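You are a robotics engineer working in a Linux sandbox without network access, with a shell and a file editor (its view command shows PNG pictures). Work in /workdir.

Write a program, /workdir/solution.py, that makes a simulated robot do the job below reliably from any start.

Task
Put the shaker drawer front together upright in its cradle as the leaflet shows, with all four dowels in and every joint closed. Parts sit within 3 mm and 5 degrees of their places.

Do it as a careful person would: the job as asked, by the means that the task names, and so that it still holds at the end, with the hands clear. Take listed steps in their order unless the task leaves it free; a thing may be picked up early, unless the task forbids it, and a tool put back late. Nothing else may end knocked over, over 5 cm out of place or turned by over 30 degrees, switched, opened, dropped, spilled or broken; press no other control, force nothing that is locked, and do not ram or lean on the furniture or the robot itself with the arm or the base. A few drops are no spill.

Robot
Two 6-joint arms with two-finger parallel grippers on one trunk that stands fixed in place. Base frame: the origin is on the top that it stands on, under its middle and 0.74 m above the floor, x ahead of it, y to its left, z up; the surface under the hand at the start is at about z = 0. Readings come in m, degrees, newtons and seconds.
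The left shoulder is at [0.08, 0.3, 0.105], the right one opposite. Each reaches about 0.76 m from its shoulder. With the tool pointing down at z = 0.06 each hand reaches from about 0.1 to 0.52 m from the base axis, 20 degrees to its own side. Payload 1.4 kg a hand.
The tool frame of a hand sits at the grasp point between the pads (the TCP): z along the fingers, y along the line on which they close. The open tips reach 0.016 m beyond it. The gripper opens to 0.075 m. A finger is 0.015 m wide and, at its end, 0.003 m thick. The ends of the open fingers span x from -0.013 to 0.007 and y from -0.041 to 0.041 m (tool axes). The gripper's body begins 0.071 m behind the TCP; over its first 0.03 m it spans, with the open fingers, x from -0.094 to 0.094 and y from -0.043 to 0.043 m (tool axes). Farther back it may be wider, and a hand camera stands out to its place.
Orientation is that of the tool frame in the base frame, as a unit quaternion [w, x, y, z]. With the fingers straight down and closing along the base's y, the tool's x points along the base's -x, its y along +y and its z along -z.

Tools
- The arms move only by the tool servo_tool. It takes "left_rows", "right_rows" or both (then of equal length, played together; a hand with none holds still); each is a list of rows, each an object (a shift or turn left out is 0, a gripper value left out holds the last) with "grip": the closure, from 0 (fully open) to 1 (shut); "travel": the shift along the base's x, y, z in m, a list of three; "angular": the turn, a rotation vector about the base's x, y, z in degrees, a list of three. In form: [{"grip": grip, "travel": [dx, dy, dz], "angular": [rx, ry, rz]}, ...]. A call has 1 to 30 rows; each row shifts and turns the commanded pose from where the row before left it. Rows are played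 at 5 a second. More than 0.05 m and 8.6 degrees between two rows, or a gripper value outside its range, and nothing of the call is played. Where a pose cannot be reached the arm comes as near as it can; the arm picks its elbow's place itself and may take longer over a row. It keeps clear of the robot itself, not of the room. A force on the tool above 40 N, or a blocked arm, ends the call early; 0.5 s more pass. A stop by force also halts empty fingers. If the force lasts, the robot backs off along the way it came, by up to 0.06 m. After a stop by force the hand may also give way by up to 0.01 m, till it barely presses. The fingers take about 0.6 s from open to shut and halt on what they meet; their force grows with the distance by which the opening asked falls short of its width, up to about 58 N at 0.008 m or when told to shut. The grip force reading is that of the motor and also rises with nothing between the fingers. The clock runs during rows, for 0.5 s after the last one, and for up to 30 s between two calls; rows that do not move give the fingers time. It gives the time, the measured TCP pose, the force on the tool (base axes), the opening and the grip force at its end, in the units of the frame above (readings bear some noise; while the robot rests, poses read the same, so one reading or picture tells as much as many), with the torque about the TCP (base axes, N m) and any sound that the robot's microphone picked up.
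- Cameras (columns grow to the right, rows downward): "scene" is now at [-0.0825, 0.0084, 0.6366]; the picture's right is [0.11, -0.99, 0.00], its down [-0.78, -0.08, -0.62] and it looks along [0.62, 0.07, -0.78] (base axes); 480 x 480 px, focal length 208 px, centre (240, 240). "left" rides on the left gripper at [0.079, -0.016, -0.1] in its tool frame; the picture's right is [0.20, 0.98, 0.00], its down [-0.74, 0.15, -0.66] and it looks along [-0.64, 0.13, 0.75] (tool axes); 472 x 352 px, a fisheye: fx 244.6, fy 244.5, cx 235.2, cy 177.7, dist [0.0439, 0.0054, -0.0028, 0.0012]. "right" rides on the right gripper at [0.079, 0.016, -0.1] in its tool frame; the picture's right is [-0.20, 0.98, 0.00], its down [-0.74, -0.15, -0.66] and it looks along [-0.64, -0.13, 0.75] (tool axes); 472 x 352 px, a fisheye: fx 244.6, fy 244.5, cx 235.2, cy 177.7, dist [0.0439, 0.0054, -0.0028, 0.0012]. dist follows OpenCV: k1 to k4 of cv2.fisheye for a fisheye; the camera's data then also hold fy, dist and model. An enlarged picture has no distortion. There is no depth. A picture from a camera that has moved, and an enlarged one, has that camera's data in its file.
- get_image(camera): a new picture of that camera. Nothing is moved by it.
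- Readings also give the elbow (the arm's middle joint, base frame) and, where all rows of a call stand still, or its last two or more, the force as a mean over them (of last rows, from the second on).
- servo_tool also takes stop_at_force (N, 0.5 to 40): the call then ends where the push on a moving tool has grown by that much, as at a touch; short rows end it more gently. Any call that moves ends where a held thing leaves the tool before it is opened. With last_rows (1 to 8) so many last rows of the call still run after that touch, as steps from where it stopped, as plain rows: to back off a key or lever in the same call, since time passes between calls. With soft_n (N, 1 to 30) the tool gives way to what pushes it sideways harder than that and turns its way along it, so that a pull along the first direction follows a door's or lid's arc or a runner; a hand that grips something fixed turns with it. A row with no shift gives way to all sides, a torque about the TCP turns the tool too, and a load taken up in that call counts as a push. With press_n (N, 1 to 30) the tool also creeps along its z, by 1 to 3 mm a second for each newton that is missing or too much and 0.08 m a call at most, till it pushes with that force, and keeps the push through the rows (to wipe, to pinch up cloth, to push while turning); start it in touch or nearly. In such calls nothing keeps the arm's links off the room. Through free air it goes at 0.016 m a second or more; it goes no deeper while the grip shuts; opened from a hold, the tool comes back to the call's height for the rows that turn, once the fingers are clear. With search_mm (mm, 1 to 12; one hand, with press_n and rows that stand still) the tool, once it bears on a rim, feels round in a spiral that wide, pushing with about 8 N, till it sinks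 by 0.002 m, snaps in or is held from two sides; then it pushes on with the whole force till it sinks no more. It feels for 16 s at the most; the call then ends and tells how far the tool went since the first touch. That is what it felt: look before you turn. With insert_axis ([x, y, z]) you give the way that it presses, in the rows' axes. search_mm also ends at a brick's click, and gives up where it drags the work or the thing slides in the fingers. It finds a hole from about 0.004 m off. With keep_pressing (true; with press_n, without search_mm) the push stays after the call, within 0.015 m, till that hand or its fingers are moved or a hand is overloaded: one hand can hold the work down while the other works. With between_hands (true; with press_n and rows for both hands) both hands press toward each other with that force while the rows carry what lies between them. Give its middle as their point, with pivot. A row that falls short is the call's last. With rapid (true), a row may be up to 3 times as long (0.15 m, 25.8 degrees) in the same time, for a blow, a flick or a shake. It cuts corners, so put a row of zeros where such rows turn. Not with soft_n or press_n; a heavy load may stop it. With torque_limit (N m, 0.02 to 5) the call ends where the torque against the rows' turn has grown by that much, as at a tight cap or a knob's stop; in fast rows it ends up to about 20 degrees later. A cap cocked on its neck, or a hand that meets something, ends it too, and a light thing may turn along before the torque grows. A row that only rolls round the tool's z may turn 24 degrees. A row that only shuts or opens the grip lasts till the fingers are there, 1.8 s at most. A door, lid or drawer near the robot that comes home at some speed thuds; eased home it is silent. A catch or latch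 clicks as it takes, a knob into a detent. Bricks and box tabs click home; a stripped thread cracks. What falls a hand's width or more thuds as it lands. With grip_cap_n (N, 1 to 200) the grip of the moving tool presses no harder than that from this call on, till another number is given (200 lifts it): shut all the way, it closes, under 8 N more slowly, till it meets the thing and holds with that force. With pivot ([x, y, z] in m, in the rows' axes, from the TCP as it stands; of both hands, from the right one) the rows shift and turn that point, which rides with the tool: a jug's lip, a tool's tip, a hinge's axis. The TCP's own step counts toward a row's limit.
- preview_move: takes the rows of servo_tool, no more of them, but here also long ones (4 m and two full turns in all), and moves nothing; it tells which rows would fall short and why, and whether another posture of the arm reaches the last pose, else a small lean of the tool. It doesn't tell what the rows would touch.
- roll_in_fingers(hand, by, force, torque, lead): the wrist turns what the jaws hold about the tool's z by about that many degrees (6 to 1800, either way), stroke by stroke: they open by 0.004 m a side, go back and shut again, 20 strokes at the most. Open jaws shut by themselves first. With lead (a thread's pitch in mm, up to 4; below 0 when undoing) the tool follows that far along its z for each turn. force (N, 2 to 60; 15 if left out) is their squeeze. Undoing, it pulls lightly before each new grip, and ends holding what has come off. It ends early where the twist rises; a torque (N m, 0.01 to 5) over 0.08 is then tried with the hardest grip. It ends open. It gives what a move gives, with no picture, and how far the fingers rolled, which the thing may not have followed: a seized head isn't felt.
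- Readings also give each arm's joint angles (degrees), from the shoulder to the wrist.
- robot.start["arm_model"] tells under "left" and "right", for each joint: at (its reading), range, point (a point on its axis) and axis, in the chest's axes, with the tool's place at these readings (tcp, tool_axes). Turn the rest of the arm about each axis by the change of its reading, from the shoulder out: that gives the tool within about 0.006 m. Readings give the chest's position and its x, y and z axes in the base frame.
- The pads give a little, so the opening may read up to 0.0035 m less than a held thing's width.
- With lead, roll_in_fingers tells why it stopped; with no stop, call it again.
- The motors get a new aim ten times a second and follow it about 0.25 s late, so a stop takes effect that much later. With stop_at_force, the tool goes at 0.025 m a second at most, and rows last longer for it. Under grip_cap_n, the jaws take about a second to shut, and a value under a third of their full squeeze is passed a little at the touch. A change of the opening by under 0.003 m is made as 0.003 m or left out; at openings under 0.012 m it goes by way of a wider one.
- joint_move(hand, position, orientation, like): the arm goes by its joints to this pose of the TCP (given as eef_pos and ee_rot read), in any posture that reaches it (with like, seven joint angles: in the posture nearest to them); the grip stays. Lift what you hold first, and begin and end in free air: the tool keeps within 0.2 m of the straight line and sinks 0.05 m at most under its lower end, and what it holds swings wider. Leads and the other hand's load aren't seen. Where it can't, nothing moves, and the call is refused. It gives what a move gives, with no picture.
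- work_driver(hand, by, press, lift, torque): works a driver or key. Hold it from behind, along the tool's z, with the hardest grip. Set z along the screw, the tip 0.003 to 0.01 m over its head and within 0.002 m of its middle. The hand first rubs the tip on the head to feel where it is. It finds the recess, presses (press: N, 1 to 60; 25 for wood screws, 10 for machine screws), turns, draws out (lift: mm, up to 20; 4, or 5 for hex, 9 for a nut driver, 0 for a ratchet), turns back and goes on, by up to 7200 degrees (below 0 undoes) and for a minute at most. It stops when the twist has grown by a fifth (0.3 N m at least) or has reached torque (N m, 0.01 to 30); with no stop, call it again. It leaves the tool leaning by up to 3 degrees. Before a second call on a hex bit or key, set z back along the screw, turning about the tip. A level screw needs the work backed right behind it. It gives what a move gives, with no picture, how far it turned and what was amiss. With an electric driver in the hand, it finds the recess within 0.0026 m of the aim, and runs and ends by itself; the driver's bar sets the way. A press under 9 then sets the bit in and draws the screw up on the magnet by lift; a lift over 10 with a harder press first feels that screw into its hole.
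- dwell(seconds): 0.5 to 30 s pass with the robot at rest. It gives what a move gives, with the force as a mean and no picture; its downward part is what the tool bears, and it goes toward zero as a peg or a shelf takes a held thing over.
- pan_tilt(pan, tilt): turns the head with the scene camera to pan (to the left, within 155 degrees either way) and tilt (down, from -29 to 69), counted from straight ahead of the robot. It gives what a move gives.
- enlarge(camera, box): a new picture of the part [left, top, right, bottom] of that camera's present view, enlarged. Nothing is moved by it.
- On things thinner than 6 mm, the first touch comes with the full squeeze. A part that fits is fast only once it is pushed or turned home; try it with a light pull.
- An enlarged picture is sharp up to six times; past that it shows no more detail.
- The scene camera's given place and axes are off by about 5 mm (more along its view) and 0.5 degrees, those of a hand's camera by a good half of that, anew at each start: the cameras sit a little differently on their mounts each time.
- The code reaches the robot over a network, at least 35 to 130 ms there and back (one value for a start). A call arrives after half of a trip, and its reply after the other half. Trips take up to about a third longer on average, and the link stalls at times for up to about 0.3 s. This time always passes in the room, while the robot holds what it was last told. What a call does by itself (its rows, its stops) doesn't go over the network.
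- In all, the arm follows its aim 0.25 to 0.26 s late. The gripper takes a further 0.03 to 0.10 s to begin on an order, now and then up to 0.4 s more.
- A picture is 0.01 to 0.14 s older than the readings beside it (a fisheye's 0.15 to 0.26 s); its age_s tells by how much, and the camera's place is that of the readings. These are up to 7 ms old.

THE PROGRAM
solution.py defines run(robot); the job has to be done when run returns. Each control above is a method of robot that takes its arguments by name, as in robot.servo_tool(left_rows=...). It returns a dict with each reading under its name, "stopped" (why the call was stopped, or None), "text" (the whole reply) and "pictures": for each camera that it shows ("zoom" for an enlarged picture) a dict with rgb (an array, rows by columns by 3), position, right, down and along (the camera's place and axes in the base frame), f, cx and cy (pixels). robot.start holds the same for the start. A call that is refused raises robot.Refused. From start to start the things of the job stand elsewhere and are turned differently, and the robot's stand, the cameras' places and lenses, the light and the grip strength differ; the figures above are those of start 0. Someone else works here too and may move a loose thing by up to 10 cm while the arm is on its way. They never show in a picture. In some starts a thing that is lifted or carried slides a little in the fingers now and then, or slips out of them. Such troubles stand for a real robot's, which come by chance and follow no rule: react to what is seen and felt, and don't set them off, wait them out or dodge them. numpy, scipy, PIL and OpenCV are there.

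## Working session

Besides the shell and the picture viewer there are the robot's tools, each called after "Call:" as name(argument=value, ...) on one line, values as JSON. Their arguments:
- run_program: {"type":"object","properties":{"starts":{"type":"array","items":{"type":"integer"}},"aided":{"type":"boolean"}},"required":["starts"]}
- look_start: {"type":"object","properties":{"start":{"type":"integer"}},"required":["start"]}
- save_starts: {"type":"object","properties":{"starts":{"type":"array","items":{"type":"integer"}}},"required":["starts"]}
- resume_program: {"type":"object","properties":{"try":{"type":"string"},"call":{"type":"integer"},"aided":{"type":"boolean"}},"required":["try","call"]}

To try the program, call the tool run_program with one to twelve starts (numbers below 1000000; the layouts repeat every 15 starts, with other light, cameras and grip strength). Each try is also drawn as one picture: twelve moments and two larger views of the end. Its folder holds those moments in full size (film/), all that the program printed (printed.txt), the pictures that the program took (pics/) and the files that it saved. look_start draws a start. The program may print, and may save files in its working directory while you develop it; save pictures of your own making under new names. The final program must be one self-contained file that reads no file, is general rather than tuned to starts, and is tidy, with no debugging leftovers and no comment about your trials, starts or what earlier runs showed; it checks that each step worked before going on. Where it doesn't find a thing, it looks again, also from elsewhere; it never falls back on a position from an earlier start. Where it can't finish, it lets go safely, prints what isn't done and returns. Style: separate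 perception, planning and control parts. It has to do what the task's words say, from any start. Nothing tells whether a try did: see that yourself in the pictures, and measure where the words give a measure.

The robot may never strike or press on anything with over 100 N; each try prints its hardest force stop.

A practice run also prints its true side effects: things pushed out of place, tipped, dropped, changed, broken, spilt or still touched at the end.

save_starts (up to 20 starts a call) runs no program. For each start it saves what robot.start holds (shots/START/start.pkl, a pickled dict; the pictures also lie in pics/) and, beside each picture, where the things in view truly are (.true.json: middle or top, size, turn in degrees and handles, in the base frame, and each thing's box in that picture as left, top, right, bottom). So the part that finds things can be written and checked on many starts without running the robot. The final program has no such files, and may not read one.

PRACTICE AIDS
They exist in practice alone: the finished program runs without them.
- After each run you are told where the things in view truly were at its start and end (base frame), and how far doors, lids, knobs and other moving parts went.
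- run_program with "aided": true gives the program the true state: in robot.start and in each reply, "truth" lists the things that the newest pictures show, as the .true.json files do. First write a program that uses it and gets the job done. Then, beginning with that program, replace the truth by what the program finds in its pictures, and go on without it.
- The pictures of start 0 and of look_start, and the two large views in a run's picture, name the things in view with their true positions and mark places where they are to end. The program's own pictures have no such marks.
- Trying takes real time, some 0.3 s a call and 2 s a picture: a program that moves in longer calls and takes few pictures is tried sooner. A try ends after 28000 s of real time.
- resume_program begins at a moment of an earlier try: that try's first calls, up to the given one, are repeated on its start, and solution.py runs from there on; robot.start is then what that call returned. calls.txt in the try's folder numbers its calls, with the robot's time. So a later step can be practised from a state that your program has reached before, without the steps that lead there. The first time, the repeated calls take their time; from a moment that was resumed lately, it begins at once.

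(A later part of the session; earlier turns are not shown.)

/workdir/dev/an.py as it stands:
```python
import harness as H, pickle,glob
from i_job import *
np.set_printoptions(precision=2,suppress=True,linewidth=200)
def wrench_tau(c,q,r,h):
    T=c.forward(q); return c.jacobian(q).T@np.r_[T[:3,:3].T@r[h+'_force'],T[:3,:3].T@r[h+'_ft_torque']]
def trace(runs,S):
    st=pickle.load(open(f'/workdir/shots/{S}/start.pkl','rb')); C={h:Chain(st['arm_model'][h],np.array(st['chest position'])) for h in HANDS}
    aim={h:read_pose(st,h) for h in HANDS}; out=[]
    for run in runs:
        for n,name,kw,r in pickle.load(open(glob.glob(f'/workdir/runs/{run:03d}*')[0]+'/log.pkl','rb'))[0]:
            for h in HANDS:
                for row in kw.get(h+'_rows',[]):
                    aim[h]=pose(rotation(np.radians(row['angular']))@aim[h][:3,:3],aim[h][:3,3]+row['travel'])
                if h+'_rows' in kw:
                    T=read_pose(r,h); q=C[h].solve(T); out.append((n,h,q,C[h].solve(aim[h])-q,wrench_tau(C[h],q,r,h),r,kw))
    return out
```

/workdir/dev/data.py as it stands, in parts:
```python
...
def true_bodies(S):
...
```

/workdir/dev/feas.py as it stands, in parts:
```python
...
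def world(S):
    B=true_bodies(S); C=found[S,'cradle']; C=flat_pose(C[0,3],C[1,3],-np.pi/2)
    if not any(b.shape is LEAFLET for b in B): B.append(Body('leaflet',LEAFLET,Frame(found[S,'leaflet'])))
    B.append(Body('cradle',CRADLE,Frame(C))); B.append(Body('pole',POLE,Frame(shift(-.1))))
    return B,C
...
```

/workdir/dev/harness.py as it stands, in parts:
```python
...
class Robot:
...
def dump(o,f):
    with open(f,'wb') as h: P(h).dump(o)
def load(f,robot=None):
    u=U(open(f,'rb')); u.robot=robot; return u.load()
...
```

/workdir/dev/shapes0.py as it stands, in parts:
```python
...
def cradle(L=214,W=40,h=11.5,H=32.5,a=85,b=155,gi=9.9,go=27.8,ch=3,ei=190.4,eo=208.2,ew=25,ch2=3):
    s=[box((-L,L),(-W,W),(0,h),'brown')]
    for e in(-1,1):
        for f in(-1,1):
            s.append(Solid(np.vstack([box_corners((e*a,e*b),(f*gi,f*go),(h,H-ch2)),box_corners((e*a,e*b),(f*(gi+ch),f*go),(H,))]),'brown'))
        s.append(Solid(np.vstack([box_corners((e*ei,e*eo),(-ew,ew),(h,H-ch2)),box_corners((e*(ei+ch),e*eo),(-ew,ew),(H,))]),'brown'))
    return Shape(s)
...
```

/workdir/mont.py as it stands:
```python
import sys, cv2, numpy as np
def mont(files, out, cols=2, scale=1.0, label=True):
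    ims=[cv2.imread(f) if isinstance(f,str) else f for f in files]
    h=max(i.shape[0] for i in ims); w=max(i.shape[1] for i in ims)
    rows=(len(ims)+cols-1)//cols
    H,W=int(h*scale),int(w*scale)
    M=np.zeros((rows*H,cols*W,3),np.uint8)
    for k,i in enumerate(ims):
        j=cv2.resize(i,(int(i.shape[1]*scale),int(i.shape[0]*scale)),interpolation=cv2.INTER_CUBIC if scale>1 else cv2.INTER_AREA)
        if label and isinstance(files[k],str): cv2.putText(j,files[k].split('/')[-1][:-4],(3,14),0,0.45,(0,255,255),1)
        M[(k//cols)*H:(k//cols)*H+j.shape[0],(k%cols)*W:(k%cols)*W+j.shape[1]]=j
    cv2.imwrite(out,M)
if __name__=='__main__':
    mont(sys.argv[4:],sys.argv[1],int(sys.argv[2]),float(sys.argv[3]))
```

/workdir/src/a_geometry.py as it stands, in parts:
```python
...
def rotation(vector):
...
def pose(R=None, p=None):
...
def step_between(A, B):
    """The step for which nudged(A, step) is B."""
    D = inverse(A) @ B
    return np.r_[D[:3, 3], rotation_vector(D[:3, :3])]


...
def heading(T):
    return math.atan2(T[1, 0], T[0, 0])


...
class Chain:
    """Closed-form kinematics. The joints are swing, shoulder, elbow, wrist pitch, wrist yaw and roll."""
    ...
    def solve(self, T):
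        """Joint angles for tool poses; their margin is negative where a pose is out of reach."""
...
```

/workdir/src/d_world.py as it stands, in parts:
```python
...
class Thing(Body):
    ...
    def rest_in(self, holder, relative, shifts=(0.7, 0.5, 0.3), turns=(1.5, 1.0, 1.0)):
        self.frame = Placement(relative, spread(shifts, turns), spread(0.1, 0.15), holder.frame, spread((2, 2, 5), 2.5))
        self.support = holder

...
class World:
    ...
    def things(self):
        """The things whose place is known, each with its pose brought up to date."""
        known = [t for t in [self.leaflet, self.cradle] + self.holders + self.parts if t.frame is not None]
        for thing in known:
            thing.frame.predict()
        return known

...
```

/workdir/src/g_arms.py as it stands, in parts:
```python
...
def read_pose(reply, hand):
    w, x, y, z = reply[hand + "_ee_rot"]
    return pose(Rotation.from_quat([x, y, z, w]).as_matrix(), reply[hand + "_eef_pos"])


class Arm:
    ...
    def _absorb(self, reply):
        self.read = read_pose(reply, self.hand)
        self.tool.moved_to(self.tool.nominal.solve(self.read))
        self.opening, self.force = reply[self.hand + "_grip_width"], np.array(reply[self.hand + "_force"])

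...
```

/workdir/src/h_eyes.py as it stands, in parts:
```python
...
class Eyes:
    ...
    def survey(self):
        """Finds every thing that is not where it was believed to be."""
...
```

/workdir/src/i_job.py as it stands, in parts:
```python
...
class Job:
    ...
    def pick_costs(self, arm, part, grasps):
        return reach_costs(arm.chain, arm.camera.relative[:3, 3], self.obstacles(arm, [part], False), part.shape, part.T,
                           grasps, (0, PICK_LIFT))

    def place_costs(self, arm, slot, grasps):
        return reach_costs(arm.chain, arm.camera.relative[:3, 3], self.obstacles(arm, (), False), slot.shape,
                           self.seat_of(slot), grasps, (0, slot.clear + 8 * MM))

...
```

Call:
run_program(starts=[0,4,5,6])

```text
start 0: the program ran to its end; ended at 162 s after 88 calls; force stops 0; side effects: front dowel3 is still touched; picture: runs/018_start0/film.png
truly, at the start (base frame, m): grooved rail middle [0.222, 0.306, 0.025], turned -99.0 degrees; grooved rail middle [0.249, -0.206, 0.025], turned -94.0 degrees; middle muntin middle [0.548, 0.423, 0.064], turned -66.0 degrees; end stile middle [0.513, 0.501, 0.064], turned -66.0 degrees; inset panel middle [0.461, -0.28, 0.06], turned -105.0 degrees; wooden dowel middle [0.359, -0.264, 0.025], turned -17.0 degrees; wooden dowel middle [0.335, -0.341, 0.025], turned -17.0 degrees; end stile middle [0.582, 0.345, 0.064], turned 114.0 degrees; inset panel middle [0.542, -0.301, 0.06], turned -105.0 degrees; wooden dowel middle [0.347, -0.303, 0.025], turned -17.0 degrees; wooden dowel middle [0.323, -0.379, 0.025], turned -17.0 degrees; dowel holder middle [0.341, -0.322, 0.01], turned -107.0 degrees; panel holder middle [0.501, -0.291, 0.013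], turned -105.0 degrees; stile holder middle [0.548, 0.423, 0.01], turned -66.0 degrees; leaflet middle [0.575, 0.041, 0.133], turned -84.0 degrees
truly, at the end (base frame, m): grooved rail middle [0.38, 0.06, 0.037], turned 90.0 degrees; grooved rail middle [0.249, -0.206, 0.025], turned -94.0 degrees; middle muntin middle [0.548, 0.423, 0.064], turned -66.0 degrees; end stile middle [0.513, 0.501, 0.064], turned -66.0 degrees; inset panel middle [0.461, -0.28, 0.06], turned -105.0 degrees; wooden dowel middle [0.359, -0.264, 0.025], turned -18.0 degrees; end stile middle [0.582, 0.345, 0.064], turned 114.0 degrees; inset panel middle [0.542, -0.301, 0.06], turned -105.0 degrees; wooden dowel middle [0.38, 0.225, 0.06], turned 42.0 degrees; leaflet middle [0.575, 0.041, 0.133], turned -84.0 degrees; stile holder middle [0.548, 0.423, 0.01], turned -66.0 degrees
panel | cra:0.93/14 pan:0.98/43 dow:0.99/77 rai:0.96/25 dow:0.62/15 dow:0.74/18 dow:0.96/84
groove False
shut 0.0081 [-1.4  0.5 -0.6]
  [71] fit tool 0.7mm 0.23° ?panel | cra:0.93/14 dow:0.96/22 rai:0.96/27 dow:0.75/15 dow:0.75/19 dow*:0.95/18
@71 picked
  [73] fit tool 14.3mm 1.64° ?panel | lea:0.94/16 sti:0.90/9 rai:0.93/27 mun:0.45/10 dow*:0.61/17
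@73 over
  [77] fit tool 2.4mm 0.22° ?panel | cra:0.90/146 sti:0.93/42 rai:0.93/176 sti:0.77/12 mun:0.85/47 sti:0.78/26 dow*:0.70/100
look [ 3.6  0.6 19.5] lean [-0.8 -1.3  0.1] F [2.5 3.4 0.7]
steer [-0.  -0.4 21.3] lean [-0.2 -0.  -0.1] F [1.4 2.8 0.6]
  [81] fit tool 0.3mm 0.05° ?panel | cra:0.89/144 sti:0.85/39 rai:0.92/172 sti:0.75/11 mun:0.88/49 sti:0.88/23 dow*:0.77/92
look [-0.  -0.3 21.1] lean [-0.3 -0.1 -0.1] F [1.4 2.8 0.6]
down [-0.4 -0.5 17.2] lean [-0.1  0.2 -0.1] F [1.5 3.2 0.7]
down [-0.7 -0.4 15.2] lean [-0.1  0.3 -0.2] F [-0.5  0.1 -1.2]
@83 entered
push 12.0 [-1.5 -2.3  9.8] lean [0.1 1.  0.4] F [-0.9 -0.5 13.9]
  [87] fit tool 9.0mm 1.05° ?panel | cra:0.90/161 sti:0.67/38 rai:0.90/114 mun:0.90/28 sti:0.77/21 dow*:0.80/44
look [ 1.  -0.4  1.2] lean [ 0.1 -0.   0.1] F [-0.9 -0.5 13.9]
  [88] STOP stopped in row 13 (right hand): the arm was blocked; the commanded pose is now the measured one
       ~~~~^^^^^^^^^^^^^^^
  File "solution.py", line 8, in body
    H.mark(slot.name); job.do(slot)
                       ~~~~~~^^^^^^
  File "/workdir/src/i_job.py", line 204, in do
    self.place(arm, slot)
    ~~~~~~~~~~^^^^^^^^^^^
  File "/workdir/src/i_job.py", line 182, in place
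    fitting.drive_home()
    ~~~~~~~~~~~~~~~~~~^^
  File "/workdir/src/i_job.py", line 75, in drive_home
    arm.bear_down(self.target(0.0), force)
    ~~~~~~~~~~~~~^^^^^^^^^^^^^^^^^^^^^^^^^
  File "/workdir/src/g_arms.py", line 133, in bear_down
    self.follow([q - self.chain.push_torques(q, force) / STIFFNESS], 0.25)
    ~~~~~~~~~~~^^^^^^^^^^^^^^^^^^^^^^^^^^^^^^^^^^^^^^^^^^^^^^^^^^^^^^^^^^^
  File "/workdir/src/g_arms.py", line 94, in follow
    self.play(nominal.forward(np.stack([np.interp(stations, lengths, joint) for joint in q.T], 1)))
    ~~~~~~~~~^^^^^^^^^^^^^^^^^^^^^^^^^^^^^^^^^^^^^^^^^^^^^^^^^^^^^^^^^^^^^^^^^^^^^^^^^^^^^^^^^^^^^^
  File "/workdir/src/g_arms.py", line 77, in play
    raise Setback(f"the {self.hand} arm was stopped: {reply['stopped']}")
g_arms.Setback: the right arm was stopped: stopped in row 13 (right hand): the arm was blocked; the commanded pose is now the measured one

@88 end
323 s real

start 4: the program ran to its end; ended at 459 s after 304 calls; force stops 0; side effects: none; picture: runs/018_start4/film.png
truly, at the start (base frame, m): grooved rail middle [0.274, 0.303, 0.025], turned -102.0 degrees; grooved rail middle [0.151, -0.202, 0.025], turned -85.0 degrees; middle muntin middle [0.502, 0.464, 0.064], turned -88.0 degrees; end stile middle [0.5, 0.549, 0.064], turned -88.0 degrees; inset panel middle [0.519, -0.271, 0.06], turned -124.0 degrees; wooden dowel middle [0.305, -0.221, 0.025], turned -39.0 degrees; wooden dowel middle [0.254, -0.284, 0.025], turned -39.0 degrees; end stile middle [0.505, 0.379, 0.064], turned 92.0 degrees; inset panel middle [0.588, -0.318, 0.06], turned -124.0 degrees; wooden dowel middle [0.279, -0.253, 0.025], turned -39.0 degrees; wooden dowel middle [0.229, -0.315, 0.025], turned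 -39.0 degrees; dowel holder middle [0.267, -0.268, 0.01], turned -129.0 degrees; panel holder middle [0.554, -0.295, 0.013], turned -124.0 degrees; stile holder middle [0.502, 0.464, 0.01], turned -88.0 degrees; leaflet middle [0.58, 0.111, 0.133], turned -90.0 degrees
truly, at the end (base frame, m): grooved rail middle [0.38, 0.061, 0.037], turned 90.0 degrees; grooved rail middle [0.151, -0.202, 0.025], turned -85.0 degrees; middle muntin middle [0.38, 0.062, 0.107], turned -90.0 degrees; end stile middle [0.38, 0.226, 0.107], turned -90.0 degrees; inset panel middle [0.519, -0.271, 0.06], turned -124.0 degrees; end stile middle [0.379, -0.104, 0.107], turned 90.0 degrees; inset panel middle [0.588, -0.318, 0.06], turned -124.0 degrees; leaflet middle [0.58, 0.111, 0.133], turned -90.0 degrees; dowel holder middle [0.267, -0.268, 0.01], turned -129.0 degrees; panel holder middle [0.554, -0.295, 0.013], turned -124.0 degrees
:0.97/28 cra:0.77/112 pan:0.91/10 rai:0.98/131 sti*:0.81/191 dow:0.82/27 dow:0.95/18
look [-0.2  0.2 19. ] lean [ 0.1 -0.   0.2] F [ 0.2 -0.2 -0.4]
down [-0.3  0.  13.5] lean [0.1 0.  0.2] F [ 0.5 -2.1  0.1]
@240 entered
push 4.0 [-0.4 -0.9  1.3] lean [-0.   0.3 -0.1] F [0.7 0.1 4.3]
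  [244] fit tool 0.9mm 0.17° | cra:0.77/105 pan:0.95/18 rai:0.99/75 sti*:0.77/123 dow:0.95/19
look [-0.4 -0.4  0.4] lean [-0.2  0.2  0.1] F [0.7 0.1 4.3]
  [248] fit tool 0.8mm 0.13° | cra:0.76/99 pan:0.95/18 rai:0.99/74 sti*:0.76/121 dow:0.95/19
look [-0.4 -0.3  0.2] lean [-0.2  0.1  0.1] F [-1.   1.7 -1.6]
  [253] fit tool 0.7mm 0.11° | lea:0.94/32 pan:0.90/9 rai:0.99/69 sti:0.84/146 cra:0.80/87 dow:0.95/19
left [ 0.8  0.4  0.4 -0.1  0.1 -0.2]
@253 muntin
== muntin left 0.17 [ 0.  0. 30.] 25 0.04
  [256] fit tool 4.1mm 0.88° ?leaflet | sti:0.95/36 mun:0.98/60
  [260] fit tool 1.8mm 0.28° ?leaflet | sti:0.94/68 mun:0.94/188
groove False
shut 0.039 [1.6 1.2 0.4]
  [267] fit tool 1.1mm 0.18° ?leaflet | sti:0.92/59 mun*:0.97/38
@267 picked
  [269] fit tool 2.7mm 0.24° | lea:0.77/46 cra:0.92/23 rai:0.98/56 sti:0.97/36 mun*:0.73/97 sti:0.97/28
@269 over
  [273] fit tool 0.6mm 0.15° | lea:0.73/108 cra:0.90/130 rai:1.00/205 sti:0.95/21 mun*:0.81/153 sti:0.92/23
look [ 0.  -1.  16.8] lean [ 0.1  0.4 -0.3] F [ 2.2 -0.9  0.4]
steer [-0.5 -0.8 13.5] lean [-0.   0.2 -0.2] F [ 0.9 -2.1  0.7]
steer [ 1.   1.  12.1] lean [0.5 0.2 0.1] F [ 1.4 -0.9 -1.1]
  [282] fit tool 0.4mm 0.06° | lea:0.71/109 cra:0.90/133 rai:1.00/201 sti:0.95/19 mun*:0.81/142 sti:0.96/22
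look [ 0.9  1.4 11.8] lean [0.5 0.2 0. ] F [ 1.4 -0.9 -1.1]
steer [ 0.1  0.1 12.7] lean [ 0.5  0.2 -0.1] F [-0.3  0.8 -1.1]
  [290] fit tool 0.0mm 0.13° | lea:0.69/107 cra:0.90/132 rai:1.00/201 sti:0.95/19 mun*:0.82/139 sti:0.96/22
look [ 0.1  0.1 12.6] lean [ 0.5  0.2 -0. ] F [-0.3  0.8 -1.1]
down [-0.1  0.2  2.2] lean [0.2 0.3 0. ] F [ 1.3 -1.7  0.8]
@291 entered
push 4.0 [-1.2  0.4  0.3] lean [0. 0. 0.] F [ 1.5 -2.   5.2]
  [295] fit tool 0.8mm 0.14° | lea:0.73/108 cra:0.87/139 rai:0.99/198 sti:0.95/20 mun*:0.80/125 sti:0.95/18
look [-0.8 -0.   0.1] lean [-0.   0.2 -0.1] F [ 1.5 -2.   5.2]
  [299] fit tool 0.6mm 0.14° | lea:0.74/108 cra:0.91/139 rai:0.99/197 sti:0.95/20 mun*:0.63/124 sti:0.95/18
look [-0.7 -0.4  0. ] lean [-0.2 -0.  -0.2] F [-0.7 -0.3  0.9]
  [304] fit tool 0.5mm 0.16° | lea:0.62/110 cra:0.91/122 rai:1.00/205 sti:0.97/33 mun:0.78/184 sti:0.96/25
left [-1.2 -0.3 -0.1 -0.4 -0.  -0.1]
@304 end
1005 s real

start 5: the program ran to its end; ended at 473 s after 317 calls; force stops 0; side effects: none; picture: runs/018_start5/film.png
truly, at the start (base frame, m): grooved rail middle [0.219, 0.383, 0.025], turned -93.0 degrees; grooved rail middle [0.179, -0.223, 0.025], turned -92.0 degrees; middle muntin middle [0.48, 0.473, 0.064], turned -98.0 degrees; end stile middle [0.491, 0.557, 0.064], turned -98.0 degrees; inset panel middle [0.456, -0.284, 0.06], turned -105.0 degrees; wooden dowel middle [0.317, -0.254, 0.025], turned 16.0 degrees; wooden dowel middle [0.34, -0.33, 0.025], turned 16.0 degrees; end stile middle [0.468, 0.389, 0.064], turned 82.0 degrees; inset panel middle [0.537, -0.306, 0.06], turned -105.0 degrees; wooden dowel middle [0.328, -0.292, 0.025], turned 16.0 degrees; wooden dowel middle [0.351, -0.369, 0.025], turned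 16.0 degrees; dowel holder middle [0.334, -0.311, 0.01], turned -74.0 degrees; panel holder middle [0.496, -0.295, 0.013], turned -105.0 degrees; stile holder middle [0.48, 0.473, 0.01], turned -98.0 degrees; leaflet middle [0.591, 0.074, 0.133], turned -85.0 degrees
truly, at the end (base frame, m): grooved rail middle [0.38, 0.061, 0.037], turned 90.0 degrees; grooved rail middle [0.179, -0.223, 0.025], turned -92.0 degrees; middle muntin middle [0.38, 0.062, 0.107], turned -90.0 degrees; end stile middle [0.38, 0.226, 0.107], turned -90.0 degrees; inset panel middle [0.456, -0.284, 0.06], turned -105.0 degrees; end stile middle [0.38, -0.104, 0.107], turned 90.0 degrees; inset panel middle [0.537, -0.306, 0.06], turned -105.0 degrees; leaflet middle [0.591, 0.074, 0.133], turned -85.0 degrees; panel holder middle [0.496, -0.295, 0.013], turned -105.0 degrees; dowel holder middle [0.335, -0.311, 0.01], turned -75.0 degrees
28 sti*:0.65/216 dow:0.76/28 dow:0.92/11
look [-0.1 -0.2 19.8] lean [-0.1 -0.  -0. ] F [ 0.4 -0.3 -1. ]
down [ 0.2 -0.  14.8] lean [-0.2  0.   0.1] F [ 1.  -3.   0.9]
@259 entered
push 4.0 [-0.2 -0.   0.5] lean [ 0.3 -0.2 -0. ] F [ 1.2 -2.6  5.7]
  [263] fit tool 0.7mm 0.17° | lea:0.89/70 cra:0.78/110 rai:0.99/74 sti*:0.53/143 dow:0.92/11
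look [-0.1  0.5  0.3] lean [ 0.5 -0.  -0.1] F [ 1.2 -2.6  5.7]
  [267] fit tool 0.3mm 0.06° | lea:0.88/68 cra:0.78/106 rai:0.97/74 sti*:0.55/141 dow:0.92/11
look [-0.1  0.4  0.1] lean [ 0.3 -0.1 -0.1] F [-1.4  4.6 -1.4]
  [272] fit tool 0.8mm 0.29° | lea:0.89/62 rai:0.99/71 sti:0.82/159 cra:0.91/88 dow:0.92/11
left [ 0.7 -0.   0.1  0.4  0.1  0.1]
@272 muntin
== muntin left 0.1 [ 0.  0. 30.] 20 0.04
  [275] fit tool 2.1mm 0.76° | lea:0.50/21 sti:0.92/48 mun:0.94/70
  [279] fit tool 1.1mm 0.13° ?leaflet | sti:0.98/87 mun:0.88/191
groove False
shut 0.0391 [ 1.  -0.4  0.5]
  [288] fit tool 0.7mm 0.28° ?leaflet | sti:0.95/60 mun*:0.78/39
@288 picked
  [290] fit tool 0.7mm 0.45° | lea:0.74/49 cra:0.91/21 rai:0.98/46 sti:0.91/33 mun*:0.71/57 sti:0.95/21
@290 over
the muntin has slid in the fingers
  [294] fit tool 0.5mm 0.09° | lea:0.65/102 cra:0.89/123 rai:0.99/222 sti:0.93/26 mun*:0.74/123 sti:0.95/18
look [-2.  -0.1 20.4] lean [0.2 0.8 0.3] F [ 2.4 -0.5  0.8]
steer [-0.1 -1.  16.1] lean [0.  0.1 0.2] F [ 2.1 -2.7  1. ]
steer [ 0.1  0.3 12.1] lean [0.  0.1 0.3] F [ 0.  -0.6 -0.2]
  [299] fit tool 0.9mm 0.17° | lea:0.89/102 cra:0.84/124 rai:0.99/219 sti:0.92/24 mun*:0.80/107 sti:0.95/18
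look [ 1.  -0.  12.1] lean [ 0.1 -0.   0.1] F [ 0.  -0.6 -0.2]
steer [ 0.  -0.1 12.2] lean [ 0.3 -0.  -0.1] F [ 2.2 -2.1 -0.2]
  [303] fit tool 0.3mm 0.04° | lea:0.94/101 cra:0.87/124 rai:0.99/221 sti:0.92/25 mun*:0.79/106 sti:0.95/18
look [-0.1  0.2 12.1] lean [ 0.2  0.  -0. ] F [ 2.2 -2.1 -0.2]
down [-0.1  0.7  2.9] lean [ 0.2  0.  -0.1] F [ 2.  -2.5  0.2]
@304 entered
push 4.0 [-1.5  0.  -0.1] lean [-0.3  0.3  0. ] F [-0.6 -0.5  3.1]
  [308] fit tool 0.3mm 0.04° | lea:0.99/101 cra:0.88/128 rai:0.99/214 sti:0.95/19 mun*:0.85/92 sti:0.93/14
look [-1.5 -0.3  0.2] lean [-0.5  0.2 -0. ] F [-0.6 -0.5  3.1]
  [312] fit tool 0.6mm 0.04° | lea:0.99/100 cra:0.92/127 rai:0.99/214 sti:0.95/19 mun*:0.84/94 sti:0.93/14
look [-1.3 -0.5  0.2] lean [-0.6  0.2 -0.1] F [ 2.  -0.1  0.7]
  [317] fit tool 0.8mm 0.08° | lea:0.97/101 cra:0.94/108 rai:0.99/209 sti:0.95/36 mun:0.79/125 sti:0.95/19
left [-1.8 -0.3 -0.1 -0.3 -0.1 -0.1]
@317 end
1053 s real

start 6: the program ran to its end; ended at 376 s after 233 calls; force stops 0; side effects: front stile0 is still touched; picture: runs/018_start6/film.png
truly, at the start (base frame, m): grooved rail middle [0.313, 0.329, 0.025], turned -109.0 degrees; grooved rail middle [0.207, -0.256, 0.025], turned -91.0 degrees; middle muntin middle [0.505, 0.462, 0.064], turned -120.0 degrees; end stile middle [0.547, 0.536, 0.064], turned -120.0 degrees; inset panel middle [0.513, -0.284, 0.06], turned -111.0 degrees; wooden dowel middle [0.278, -0.19, 0.025], turned 21.0 degrees; wooden dowel middle [0.307, -0.265, 0.025], turned 21.0 degrees; end stile middle [0.462, 0.389, 0.064], turned 60.0 degrees; inset panel middle [0.592, -0.315, 0.06], turned -111.0 degrees; wooden dowel middle [0.293, -0.228, 0.025], turned 21.0 degrees; wooden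 dowel middle [0.322, -0.302, 0.025], turned 21.0 degrees; dowel holder middle [0.3, -0.246, 0.01], turned -69.0 degrees; panel holder middle [0.553, -0.3, 0.013], turned -111.0 degrees; stile holder middle [0.505, 0.462, 0.01], turned -120.0 degrees; leaflet middle [0.58, 0.095, 0.133], turned -102.0 degrees
truly, at the end (base frame, m): grooved rail middle [0.38, 0.061, 0.037], turned 90.0 degrees; grooved rail middle [0.207, -0.256, 0.025], turned -91.0 degrees; middle muntin middle [0.504, 0.463, 0.064], turned -120.0 degrees; end stile middle [0.382, 0.226, 0.108], turned -90.0 degrees; inset panel middle [0.513, -0.284, 0.06], turned -111.0 degrees; end stile middle [0.462, 0.389, 0.064], turned 60.0 degrees; inset panel middle [0.592, -0.315, 0.06], turned -111.0 degrees; leaflet middle [0.58, 0.095, 0.133], turned -102.0 degrees; stile holder middle [0.504, 0.463, 0.01], turned -120.0 degrees
.3  0.7 -0.7]
steer [ 0.3  1.  28. ] lean [ 0.1 -0.3  0.1] F [ 0.1 -1.   0.3]
steer [-0.6 -0.6 20.4] lean [-0.3  0.  -0.3] F [ 0.6 -0.4 -0.4]
steer [ 0.2  0.5 19.5] lean [-0.  -0.1  0.2] F [ 0.7 -0.2  0. ]
  [219] fit tool 0.3mm 0.10° | lea:0.91/55 cra:0.76/54 sti:0.92/12 rai:0.88/109 sti*:0.70/236 sti:0.91/21 dow:0.83/23
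look [ 0.3  0.5 19.7] lean [-0.   0.   0.2] F [ 0.7 -0.2  0. ]
down [-0.3 -0.3 13.7] lean [-0.   0.1  0.3] F [ 0.8 -1.1  0.8]
@220 entered
push 4.0 [ 0.3 -0.   0.9] lean [ 0.2 -0.  -0.2] F [ 0.8 -0.6  4.9]
  [224] fit tool 0.6mm 0.19° | lea:0.82/59 cra:0.75/72 sti:0.93/13 rai:0.98/90 sti*:0.77/148 sti:0.89/17
look [-0.1  0.2  1.2] lean [0.2 0.  0.2] F [ 0.8 -0.6  4.9]
push 12.0 [ 0.5 -0.3  1. ] lean [ 0.2  0.2 -0.4] F [-0.2  0.3 11.7]
  [228] fit tool 0.7mm 0.16° | lea:0.84/60 cra:0.78/71 sti:0.93/13 rai:0.99/90 sti*:0.74/147 sti:0.94/17
look [-0.2  0.2  1.2] lean [ 0.1  0.4 -0.3] F [-0.2  0.3 11.7]
push 19.0 [ 0.6 -1.3 -2.9] lean [-0.2  0.4 -0.4] F [ 2.8 -0.2 17.1]
  [232] fit tool 4.0mm 0.49° | lea:0.93/60 cra:0.72/71 sti:0.93/13 rai:0.99/91 sti*:0.69/145 sti:0.95/18
look [-0.5  0.3  0.8] lean [ 0.3  0.5 -0.5] F [ 2.8 -0.2 17.1]
  [233] STOP stopped in row 12 (left hand): the arm was blocked; the commanded pose is now the measured one
         ~~~~^^^^^^^^^^^^^^^
  File "solution.py", line 8, in body
    H.mark(slot.name); job.do(slot)
                       ~~~~~~^^^^^^
  File "/workdir/src/i_job.py", line 204, in do
    self.place(arm, slot)
    ~~~~~~~~~~^^^^^^^^^^^
  File "/workdir/src/i_job.py", line 182, in place
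    fitting.drive_home()
    ~~~~~~~~~~~~~~~~~~^^
  File "/workdir/src/i_job.py", line 75, in drive_home
    arm.bear_down(self.target(0.0), force)
    ~~~~~~~~~~~~~^^^^^^^^^^^^^^^^^^^^^^^^^
  File "/workdir/src/g_arms.py", line 133, in bear_down
    self.follow([q - self.chain.push_torques(q, force) / STIFFNESS], 0.25)
    ~~~~~~~~~~~^^^^^^^^^^^^^^^^^^^^^^^^^^^^^^^^^^^^^^^^^^^^^^^^^^^^^^^^^^^
  File "/workdir/src/g_arms.py", line 94, in follow
    self.play(nominal.forward(np.stack([np.interp(stations, lengths, joint) for joint in q.T], 1)))
    ~~~~~~~~~^^^^^^^^^^^^^^^^^^^^^^^^^^^^^^^^^^^^^^^^^^^^^^^^^^^^^^^^^^^^^^^^^^^^^^^^^^^^^^^^^^^^^^
  File "/workdir/src/g_arms.py", line 77, in play
    raise Setback(f"the {self.hand} arm was stopped: {reply['stopped']}")
g_arms.Setback: the left arm was stopped: stopped in row 12 (left hand): the arm was blocked; the commanded pose is now the measured one

@233 end
787 s real
```

```bash
cd /workdir; grep -h "==\|slid\|STOP\|^left\|^push" runs/018_start*/printed.txt | cut -c1-120; cd dev; cat > t.py <<'EOF'
from an import *
for S in (0,4,5,6):
    st=pickle.load(open(f'/workdir/shots/{S}/start.pkl','rb')); C={h:Chain(st['arm_model'][h],np.array(st['chest position'])) for h in HANDS}
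    aim={h:read_pose(st,h) for h in HANDS}
    for n,name,kw,r in pickle.load(open(f'/workdir/runs/018_start{S}/log.pkl','rb'))[0]:
        for h in HANDS:
            if h+'_rows' not in kw: continue
            rows=kw[h+'_rows']; k=int(r['stopped'].split('row ')[1].split()[0]) if r['stopped'] else 99
            for row in rows[:k]: aim[h]=pose(rotation(np.radians(row['angular']))@aim[h][:3,:3],aim[h][:3,3]+row['travel'])
            T=read_pose(r,h); d=np.linalg.norm(aim[h][:3,3]-T[:3,3])*1000
            if d>40: print(S,n,len(rows),r['stopped'] and k,round(d),np.degrees(np.linalg.norm(step_between(aim[h],T)[3:])).round(1),(C[h].solve(aim[h])-C[h].solve(T))/DEG,r[h+'_force'])
EOF
python t.py
```

```text
== bottom rail left 0.28 [0. 0. 6.] 10 0.019
push 3.0 [ 1.1 -1.1  0.3  1.1 -0.4  1. ] lean [ 0.1 -0.1  0.1] F [ 3.4 -2.5  2.7]
left [ 0.2 -0.5  0.2  0.   0.1  0. ]
== first lower dowel right 2.14 [ 0.   0.  15.5] 50 0.0095
push 12.0 [-1.5 -2.3  9.8] lean [0.1 1.  0.4] F [-0.9 -0.5 13.9]
  [88] STOP stopped in row 13 (right hand): the arm was blocked; the commanded pose is now the measured one
== bottom rail left 0.27 [0. 0. 6.] 15 0.019
push 3.0 [ 0.2 -0.9  1.7  0.2 -0.3  1.6] lean [-0.1  0.   0.1] F [ 3.1 -3.4  4.8]
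push 8.0 [ 0.5 -0.5  1.3  0.5 -0.2  3.1] lean [ 0.2 -0.3  0.1] F [-0.8  1.1  8.1]
push 15.0 [-0.4 -0.8  1.9 -0.4 -0.2  2.3] lean [ 0.  -0.1  0.1] F [-0.3  0.7 15.2]
left [-0.4 -0.7  0.5 -0.1  0.2  0.1]
== first lower dowel left 1.89 [ 0.   0.  15.5] 40 0.0095
push 12.0 [0.6 0.3 3.4] lean [ 0.6 -0.4  0. ] F [ 0.4 -0.4 13. ]
push 19.0 [ 1.3 -1.  -2.8] lean [-0.4 -0.5 -0.2] F [ 1.5  0.  15.5]
left [-0.8  0.  -1.9  0.1  0.2 -0.1]
== second lower dowel right 1.08 [ 0.   0.  15.5] 15 0.0095
push 12.0 [-0.7  0.9  1. ] lean [0.2 0.3 0.1] F [ 0.4  1.1 12. ]
left [-0.5  0.2 -1.7 -0.1  0.2 -0.1]
== first stile left 0.31 [ 0.  0. 30.] 30 0.05
the stile has slid in the fingers
push 4.0 [-0.2 -0.7  0.1] lean [ 0.1 -0.1 -0. ] F [-0.1 -0.1  3.5]
left [-1.1  0.1 -0.3 -0.4  0.  -0.3]
== second stile left 1.63 [ 0.  0. 30.] 50 0.05
the stile has slid in the fingers
push 4.0 [-0.4 -0.9  1.3] lean [-0.   0.3 -0.1] F [0.7 0.1 4.3]
left [ 0.8  0.4  0.4 -0.1  0.1 -0.2]
== muntin left 0.17 [ 0.  0. 30.] 25 0.04
push 4.0 [-1.2  0.4  0.3] lean [0. 0. 0.] F [ 1.5 -2.   5.2]
left [-1.2 -0.3 -0.1 -0.4 -0.  -0.1]
== bottom rail left 0.19 [0. 0. 6.] 15 0.019
push 3.0 [ 1.  -0.7 -1.   1.  -0.4  2.1] lean [-0.  -0.5  0. ] F [-2.6  0.8  3.2]
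push 8.0 [ 0.8 -0.   0.6  0.8 -0.1  0.7] lean [ 0.1 -0.  -0. ] F [ 0.9 -1.8  8.2]
the rail has slid in the fingers
push 15.0 [ 0.2 -0.7  0.9  0.2  0.  -0.2] lean [0.  0.2 0.1] F [-2.3  1.  14. ]
the rail has slid in the fingers
left [-0.3 -0.1  0.5 -0.1  0.2  0.1]
== first lower dowel left 2.03 [ 0.   0.  15.5] 45 0.0095
push 12.0 [-1.8 -0.2  2.4] lean [0.  1.  0.2] F [-1.3 -1.  13.2]
the dowel has slid in the fingers
push 19.0 [-1.1 -0.4 -1.6] lean [-0.3  1.1 -0.4] F [ 0.4 -2.6 16.4]
left [-1.2  0.1 -2.1 -0.6 -0.  -0.1]
== second lower dowel right 1.06 [ 0.   0.  15.5] 15 0.0095
push 12.0 [-1.4 -0.5  0.1] lean [-0.1  0.3 -0. ] F [ 0.7  0.2 12.5]
the dowel has slid in the fingers
push 19.0 [-0.   0.1 -0.7] lean [0.2 0.1 0. ] F [-0.3  0.  18.3]
left [-0.3 -0.9 -0.8 -0.9 -0.3 -0.2]
== first stile left 0.5 [ 0.  0. 30.] 30 0.05
push 4.0 [-0.  -1.2  0.8] lean [-0.3  0.1  0.1] F [ 0.9 -1.4  4.3]
push 12.0 [-0.4 -0.7  0.8] lean [-0.2  0.3 -0.3] F [ 0.3 -0.1 11.5]
left [-1.2  0.   0.4 -0.1  0.2  0.1]
== second stile left 1.52 [ 0.  0. 30.] 50 0.05
push 4.0 [-0.2 -0.   0.5] lean [ 0.3 -0.2 -0. ] F [ 1.2 -2.6  5.7]
left [ 0.7 -0.   0.1  0.4  0.1  0.1]
== muntin left 0.1 [ 0.  0. 30.] 20 0.04
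the muntin has slid in the fingers
push 4.0 [-1.5  0.  -0.1] lean [-0.3  0.3  0. ] F [-0.6 -0.5  3.1]
left [-1.8 -0.3 -0.1 -0.3 -0.1 -0.1]
== bottom rail left 0.22 [0. 0. 6.] 15 0.019
push 3.0 [ 0.6 -0.8 -0.1  0.6 -1.1  1.3] lean [-0.3 -0.2 -0.1] F [ 0.4 -0.8  4.1]
push 8.0 [0.5 0.4 0.2 0.5 0.3 1.5] lean [-0.1 -0.2 -0. ] F [ 0.  -0.7  8.2]
push 15.0 [ 0.4  0.3  1.   0.4 -0.5  1.6] lean [-0.1 -0.1 -0.1] F [-1.   0.2 14.8]
the rail has slid in the fingers
left [-0.3 -0.3  0.5  0.   0.2 -0. ]
== first lower dowel left 1.57 [ 0.   0.  15.5] 30 0.0095
push 12.0 [ 0.1 -0.6  4.3] lean [ 0.3 -0.1 -0.3] F [ 0.2 -0.6 14.3]
push 19.0 [ 0.5 -1.7 -1.4] lean [-0.3 -0.1 -0.3] F [ 1.3 -0.5 18.1]
left [-0.8 -0.8 -1.7 -0.1  0.2 -0.1]
== second lower dowel right 0.97 [ 0.   0.  15.5] 15 0.0095
push 12.0 [-2.2  0.8  5. ] lean [0.3 0.6 0.1] F [ 1.6  0.6 15.1]
push 19.0 [-0.7 -1.4 -1.2] lean [-0.2  0.2  0. ] F [-0.6 -0.2 16.8]
the dowel has slid in the fingers
left [-0.5 -1.1 -1.1 -0.9  0.  -0.1]
== first stile left 1.59 [ 0.  0. 30.] 50 0.05
the stile has slid in the fingers
push 4.0 [ 0.3 -0.   0.9] lean [ 0.2 -0.  -0.2] F [ 0.8 -0.6  4.9]
push 12.0 [ 0.5 -0.3  1. ] lean [ 0.2  0.2 -0.4] F [-0.2  0.3 11.7]
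push 19.0 [ 0.6 -1.3 -2.9] lean [-0.2  0.4 -0.4] F [ 2.8 -0.2 17.1]
  [233] STOP stopped in row 12 (left hand): the arm was blocked; the commanded pose is now the measured one
0 84 23 None 126 20.9 [-0.06  6.29  3.23 11.38  0.    0.11] [-0.9, -0.5, 13.9]
0 88 13 13 192 33.9 [ 0.06  8.76  5.44 19.68  0.87  0.48] [-2.9, -6.1, -0.6]
4 51 8 None 47 8.0 [-0.02  4.43  2.8   0.75 -0.4   0.  ] [-0.3, 0.7, 15.2]
4 105 14 None 68 14.1 [-0.09  3.37  2.92  7.84  0.17 -0.03] [0.4, -0.4, 13.0]
4 109 10 None 99 21.0 [-0.16  3.91  4.5  12.56  0.54 -0.14] [1.5, 0.0, 15.5]
5 51 8 None 47 8.3 [0.12 4.07 2.97 1.33 0.71 0.27] [-2.3, 1.0, 14.0]
5 102 12 None 42 8.2 [0.26 2.99 2.7  0.93 5.19 0.37] [-1.3, -1.0, 13.2]
5 106 8 None 62 13.2 [ 0.45  3.82  3.88  1.75  9.08 -0.13] [0.4, -2.6, 16.4]
5 155 9 None 59 12.2 [-0.01  5.05  3.44  3.66 -0.24 -0.2 ] [-0.3, 0.0, 18.3]
5 203 10 None 49 10.8 [ 0.13  2.54  3.21  5.04 -0.61 -0.26] [0.3, -0.1, 11.5]
6 70 8 None 51 9.2 [-0.01  4.13  3.21  1.82  0.49 -0.23] [-1.0, 0.2, 14.8]
6 117 13 None 59 12.2 [-0.02  3.31  3.25  5.6   0.23 -0.4 ] [0.2, -0.6, 14.3]
6 121 10 None 85 18.4 [ 0.01  4.16  4.41  9.77  0.36 -0.37] [1.3, -0.5, 18.1]
6 170 12 None 44 8.4 [-0.06  3.45  3.09  1.87  0.26  0.02] [1.6, 0.6, 15.1]
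6 174 8 None 60 12.3 [-0.05  4.96  3.53  3.79  0.53 -0.09] [-0.6, -0.2, 16.8]
6 225 13 None 79 16.9 [ 0.23  2.86  3.45 10.57 -1.44 -0.25] [-0.2, 0.3, 11.7]
6 229 12 None 118 26.0 [ 0.37  4.09  4.95 16.95 -2.33 -0.22] [2.8, -0.2, 17.1]
6 233 12 12 175 38.8 [ 0.31  6.51  8.12 24.12 -3.96 -0.68] [-0.9, 0.7, 3.3]
```

```bash
cd /workdir/dev && cat > surveys.py <<'EOF'
"""offline surveys of all layouts -> dev/jobs/S.pkl"""
import os; os.environ['OMP_NUM_THREADS']='1'; os.environ['OPENBLAS_NUM_THREADS']='1'
import harness as H, pickle, glob, sys, time
from i_job import *
from data import true_bodies
class Fake:
    def __init__(s,S):
        s.start=pickle.load(open(f'/workdir/shots/{S}/start.pkl','rb')); s.L=[l[3] for l in pickle.load(open(glob.glob(f'/workdir/runs/00[89]_start{S}/log.pkl')[0],'rb'))]; s.n=0; s.pics=0
    def get_image(s,**k): return s.L.pop(0)
    enlarge=get_image
def make(S):
    f=Fake(S); r=H.Robot(f); job=Job(r); f.L.pop(0); last=f.L.pop(0)
    for a in job.arms: a._absorb(last); a.aim=a.read
    t=time.time(); job.eyes.survey(); s=f'{S} {time.time()-t:.0f}s '; tb=true_bodies(S)
    for th in job.world.things():
        c=[b for b in tb if b.shape is th.shape]
        if c and th.shape is not LEAFLET:
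            b=min(c,key=lambda b:np.linalg.norm(b.T[:3,3]-th.T[:3,3])); e=(th.T[:3,3]-b.T[:3,3])*1000
            if th.support is None: s+=f'{th.name[:3]} {e[0]:.0f},{e[1]:.0f},{(heading(th.T)-heading(b.T)+np.pi/2)%np.pi/DEG-90:.0f}° | '
            if th.shape is RAIL and b.T[2,2]*th.T[2,2]<0 or th.shape is STILE and b.T[:3,0]@th.T[:3,0]<0: s+=f' WRONG {th.name} '
        if th.is_doubted: s+=f' ?{th.name} '
    print(s,flush=True); os.makedirs('jobs',exist_ok=True); H.dump(job,f'jobs/{S}.pkl')
if __name__=='__main__':
    for S in sys.argv[1:]: make(int(S))
EOF
(python surveys.py 0 1 2 3 4 5 6 7 > /tmp/a.txt 2>&1 &  python surveys.py 8 9 10 11 12 13 14 > /tmp/b.txt 2>&1; wait); cat /tmp/a.txt /tmp/b.txt
```

```text
0 7s sti -8,-2,-0° | pan -4,-1,1° | dow -4,-2,-0° | rai -6,-2,1° | rai -5,-3,0° | 
1 9s sti -6,3,1° | pan 1,2,0° | dow -0,0,0° | rai -5,1,0° | rai -1,0,1° | 
Traceback (most recent call last):
  File "/workdir/dev/surveys.py", line 24, in <module>
    for S in sys.argv[1:]: make(int(S))
                           ~~~~^^^^^^^^
  File "/workdir/dev/surveys.py", line 14, in make
    t=time.time(); job.eyes.survey(); s=f'{S} {time.time()-t:.0f}s '; tb=true_bodies(S)
                   ~~~~~~~~~~~~~~~^^
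  File "/workdir/src/h_eyes.py", line 51, in survey
    world, picture = self.world, self.overview()
                                 ~~~~~~~~~~~~~^^
  File "/workdir/src/h_eyes.py", line 46, in overview
    tiles = [self._enlarged("scene", (x, y, x + size, y + size)) for y in (top, top + size) for x in (0, size, 2 * size)]
             ~~~~~~~~~~~~~~^^^^^^^^^^^^^^^^^^^^^^^^^^^^^^^^^^^^^
  File "/workdir/src/h_eyes.py", line 25, in _enlarged
    return self.robot.enlarge(camera=camera, box=[int(v) for v in box])["pictures"]["zoom"]
           ~~~~~~~~~~~~~~~~~~^^^^^^^^^^^^^^^^^^^^^^^^^^^^^^^^^^^^^^^^^^
  File "/workdir/dev/harness.py", line 16, in f
    r=getattr(s.r,name)(**kw); s.n+=1; s.pics+=name in ('get_image','enlarge')
  File "/workdir/dev/surveys.py", line 9, in get_image
    def get_image(s,**k): return s.L.pop(0)
                                 ~~~~~~~^^^
IndexError: pop from empty list
Traceback (most recent call last):
  File "/workdir/dev/surveys.py", line 24, in <module>
    for S in sys.argv[1:]: make(int(S))
                           ~~~~^^^^^^^^
  File "/workdir/dev/surveys.py", line 14, in make
    t=time.time(); job.eyes.survey(); s=f'{S} {time.time()-t:.0f}s '; tb=true_bodies(S)
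                   ~~~~~~~~~~~~~~~^^
  File "/workdir/src/h_eyes.py", line 51, in survey
    world, picture = self.world, self.overview()
                                 ~~~~~~~~~~~~~^^
  File "/workdir/src/h_eyes.py", line 46, in overview
    tiles = [self._enlarged("scene", (x, y, x + size, y + size)) for y in (top, top + size) for x in (0, size, 2 * size)]
             ~~~~~~~~~~~~~~^^^^^^^^^^^^^^^^^^^^^^^^^^^^^^^^^^^^^
  File "/workdir/src/h_eyes.py", line 25, in _enlarged
    return self.robot.enlarge(camera=camera, box=[int(v) for v in box])["pictures"]["zoom"]
           ~~~~~~~~~~~~~~~~~~^^^^^^^^^^^^^^^^^^^^^^^^^^^^^^^^^^^^^^^^^^
  File "/workdir/dev/harness.py", line 16, in f
    r=getattr(s.r,name)(**kw); s.n+=1; s.pics+=name in ('get_image','enlarge')
  File "/workdir/dev/surveys.py", line 9, in get_image
    def get_image(s,**k): return s.L.pop(0)
                                 ~~~~~~~^^^
IndexError: pop from empty list
```

```bash
cd /workdir/dev && python - <<'EOF'
import re
s=open('surveys.py').read()
s=s.replace("return s.L.pop(0)\n","return s.L.pop(0) if len(s.L)>1 else s.L[0]\n")
open('surveys.py','w').write(s)
import pickle,glob
for S in range(15):
    L=pickle.load(open(glob.glob(f'/workdir/runs/00[89]_start{S}/log.pkl')[0],'rb')); print(S,len(L),[l[2].get('box') for l in L[3:]] if S in (0,2) else '')
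EOF
(python surveys.py 2 3 4 5 6 7 > /tmp/a.txt 2>&1 &  python surveys.py 8 9 10 11 12 13 14 > /tmp/b.txt 2>&1; wait); cat /tmp/a.txt /tmp/b.txt
```

```text
0 9 [[0, 158, 160, 318], [160, 158, 320, 318], [320, 158, 480, 318], [0, 318, 160, 478], [160, 318, 320, 478], [320, 318, 480, 478]]
1 9 
2 6 [[0, 162, 160, 322], [160, 162, 320, 322], [320, 162, 480, 322]]
3 9 
4 6 
5 9 
6 9 
7 9 
8 6 
9 9 
10 9 
11 6 
12 6 
13 9 
14 9 
2 8s sti -3,-2,-1° | pan -4,-3,0° | dow -4,-2,-1° | rai -3,-2,0° | rai -3,-2,0° | 
3 9s sti 4,-6,-1° | pan -2,-8,2° | dow -2,-15,-1° | rai 2,-4,-0° | rai -2,-2,-1° | 
4 7s sti 3,1,-1° | pan -2,1,-1° | dow -3,2,-0° | rai -7,5,-0° |  ?rail rai 1,3,-1° | 
5 7s sti -1,1,-0° | pan -7,0,-1° | dow -8,2,-0° | rai -7,4,-1° | rai -2,3,-1° |  ?dowel 
6 7s sti -4,6,1° | pan 2,6,0° | dow 1,3,0° | rai -3,4,0° | rai 2,3,0° | 
7 7s sti 8,5,0° | pan 13,4,-0° | dow 12,3,-0° | rai 9,3,0° | rai 12,3,0° | 
8 6s sti 0,4,0° | pan 8,5,1° | dow 8,2,0° | rai -0,2,1° | rai 7,0,0° | 
9 7s sti 3,3,1° | pan 5,3,0° | dow 5,2,0° | rai 4,2,-0° | rai 3,2,-0° | 
10 9s sti 2,-3,-0° | pan 1,-4,-0° | dow 1,-4,0° | rai 1,-3,0° | rai 2,-3,-0° | 
11 7s sti -1,5,0° | pan 8,4,0° | dow 7,3,1° | rai 0,3,1° | rai 6,2,0° | 
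12 6s sti -4,-5,0° | pan -6,-6,-0° | dow -6,-5,-1° | rai -5,-4,0° | rai -6,-5,-1° |  ?dowel  ?dowel 
13 5s sti -8,-2,-0° | pan -9,-3,0° | dow -9,-2,-0° | rai -8,-1,-0° | rai -10,-1,-0° | 
14 7s sti 2,4,0° | pan 6,3,1° | dow 6,2,0° | rai 2,2,0° | rai 5,2,-0° | 
```

```bash
cd /workdir/dev && cat > feas3.py <<'EOF'
import os; os.environ['OMP_NUM_THREADS']='1'; os.environ['OPENBLAS_NUM_THREADS']='1'
import harness as H, sys, time
from i_job import *
def th(g): return round(np.degrees(np.arctan2(g.T[0,2] if abs(g.T[0,2])>abs(g.T[1,2]) else g.T[1,2],-g.T[2,2])))
def put(job,slot,part):
    part.rest_in(job.world.cradle,slot.nominal); part.slot=slot; slot.part=part; slot.is_done=True
if __name__=='__main__':
  for S in sys.argv[1:]:
    job=H.load(f'jobs/{S}.pkl'); print('L',S,'cradle yaw',round(heading(job.world.cradle.T)/DEG)); t=time.time()
    for slot in job.slots:
        G=GRASPS[slot.shape]; gc=np.array([g.cost for g in G]); s=''; opts=[]
        parts=[p for p in job.world.parts if p.shape is slot.shape and p.slot is None]
        for arm in job.arms:
            pl=job.place_costs(arm,slot,G)[0]+gc
            s+=f' || {arm.hand[0]} place {pl.min():.1f}'
            for p in parts:
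                pk=job.pick_costs(arm,p,G)[0]; b=np.argmin(pk+pl); opts.append(((pk+pl)[b],(pk+gc).min(),p))
                if np.isfinite(pk).any() and slot.shape is not DOWEL: s+=f' | pick {(pk+gc).min():.1f} both {(pk+pl)[b]:.1f}'+(f' θ{th(G[b])} x{G[b].T[0,3]*1000:.0f}' if np.isfinite((pk+pl)[b]) else '')
        best=min(opts,key=lambda o:o[:2])
        if best[0]>4 or slot.shape is PANEL: print('  ',slot.name,f'{best[0]:.1f}',s)
        put(job,slot,best[2])
EOF
(python feas3.py 0 1 2 3 4 5 6 7 > /tmp/a.txt 2>&1 &  python feas3.py 8 9 10 11 12 13 14 > /tmp/b.txt 2>&1; wait); cat /tmp/a.txt /tmp/b.txt
```

```text
L 0 cradle yaw -90
   first panel 3.6  || l place inf || r place 2.8 | pick 0.6 both 3.6 θ60 x0 | pick 4.3 both inf
   second panel inf  || l place inf || r place 1.6 | pick 4.3 both inf
L 1 cradle yaw -90
   first panel inf  || l place inf || r place 2.8 | pick 1.6 both inf
   second panel inf  || l place inf || r place 1.6
   first upper dowel 4.2  || l place 1.6 || r place 2.9
L 2 cradle yaw -90
   first panel 4.1  || l place inf | pick 3.6 both inf || r place 1.8 | pick 1.5 both 4.1 θ55 x0
   second panel inf  || l place 4.5 || r place 1.2
L 3 cradle yaw -90
   first panel inf  || l place 1.5 || r place inf | pick 0.2 both inf | pick 1.4 both inf
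   second panel inf  || l place inf || r place inf | pick 1.4 both inf
   top rail 4.2  || l place 3.6 || r place 4.2 | pick 0.0 both 4.2 θ150 x100
L 4 cradle yaw -90
   first panel 3.0  || l place inf || r place 2.8 | pick 0.2 both 3.0 θ60 x-15 | pick 1.5 both 3.0 θ60 x-15
   second panel 1.7  || l place inf || r place 1.6 | pick 1.5 both 1.7 θ50 x-15
L 5 cradle yaw -91
   first panel 3.3  || l place inf || r place 2.8 | pick 0.4 both 3.3 θ60 x-15 | pick 2.5 both 6.2 θ60 x0
   second panel inf  || l place inf || r place 1.6 | pick 2.5 both inf
L 6 cradle yaw -90
   first panel 3.2  || l place inf || r place 2.9 | pick 0.7 both 3.2 θ60 x-15
   second panel inf  || l place inf || r place 1.6
L 7 cradle yaw -90
   first panel inf  || l place 3.5 || r place inf | pick 0.6 both inf | pick 2.8 both inf
   second panel inf  || l place inf || r place inf | pick 2.8 both inf
   top rail inf  || l place 4.6 || r place inf | pick 0.1 both inf
L 8 cradle yaw -89
   first panel inf  || l place inf | pick 6.6 both inf || r place 3.0 | pick 3.7 both inf
   second panel inf  || l place inf || r place 1.6
L 9 cradle yaw -90
   first panel inf  || l place inf | pick 3.8 both inf || r place 2.9 | pick 0.6 both inf | pick 3.9 both inf
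   second panel inf  || l place inf | pick 3.8 both inf || r place 1.6 | pick 3.9 both inf
L 10 cradle yaw -90
   first panel 4.9  || l place inf || r place 2.8 | pick 1.1 both 4.9 θ60 x0
   second panel inf  || l place inf || r place 1.6
L 11 cradle yaw -89
   first panel inf  || l place inf | pick 6.1 both inf || r place 2.9 | pick 1.0 both inf | pick 3.4 both inf
   second panel inf  || l place inf || r place 1.6 | pick 3.4 both inf
L 12 cradle yaw -90
   first panel inf  || l place inf || r place 2.7 | pick 1.2 both inf | pick 2.4 both inf
   second panel inf  || l place inf || r place 1.6 | pick 2.4 both inf
L 13 cradle yaw -90
   first panel 2.0  || l place inf | pick 3.6 both inf || r place 1.7 | pick 0.3 both 2.0 θ50 x-15 | pick 1.5 both 6.3 θ50 x-30
   second panel 3.7  || l place 4.1 || r place 1.2 | pick 1.5 both 3.7 θ40 x-15
L 14 cradle yaw -90
   first panel inf  || l place inf | pick 4.9 both inf || r place 3.0 | pick 3.5 both inf
   second panel inf  || l place inf || r place 1.6
```

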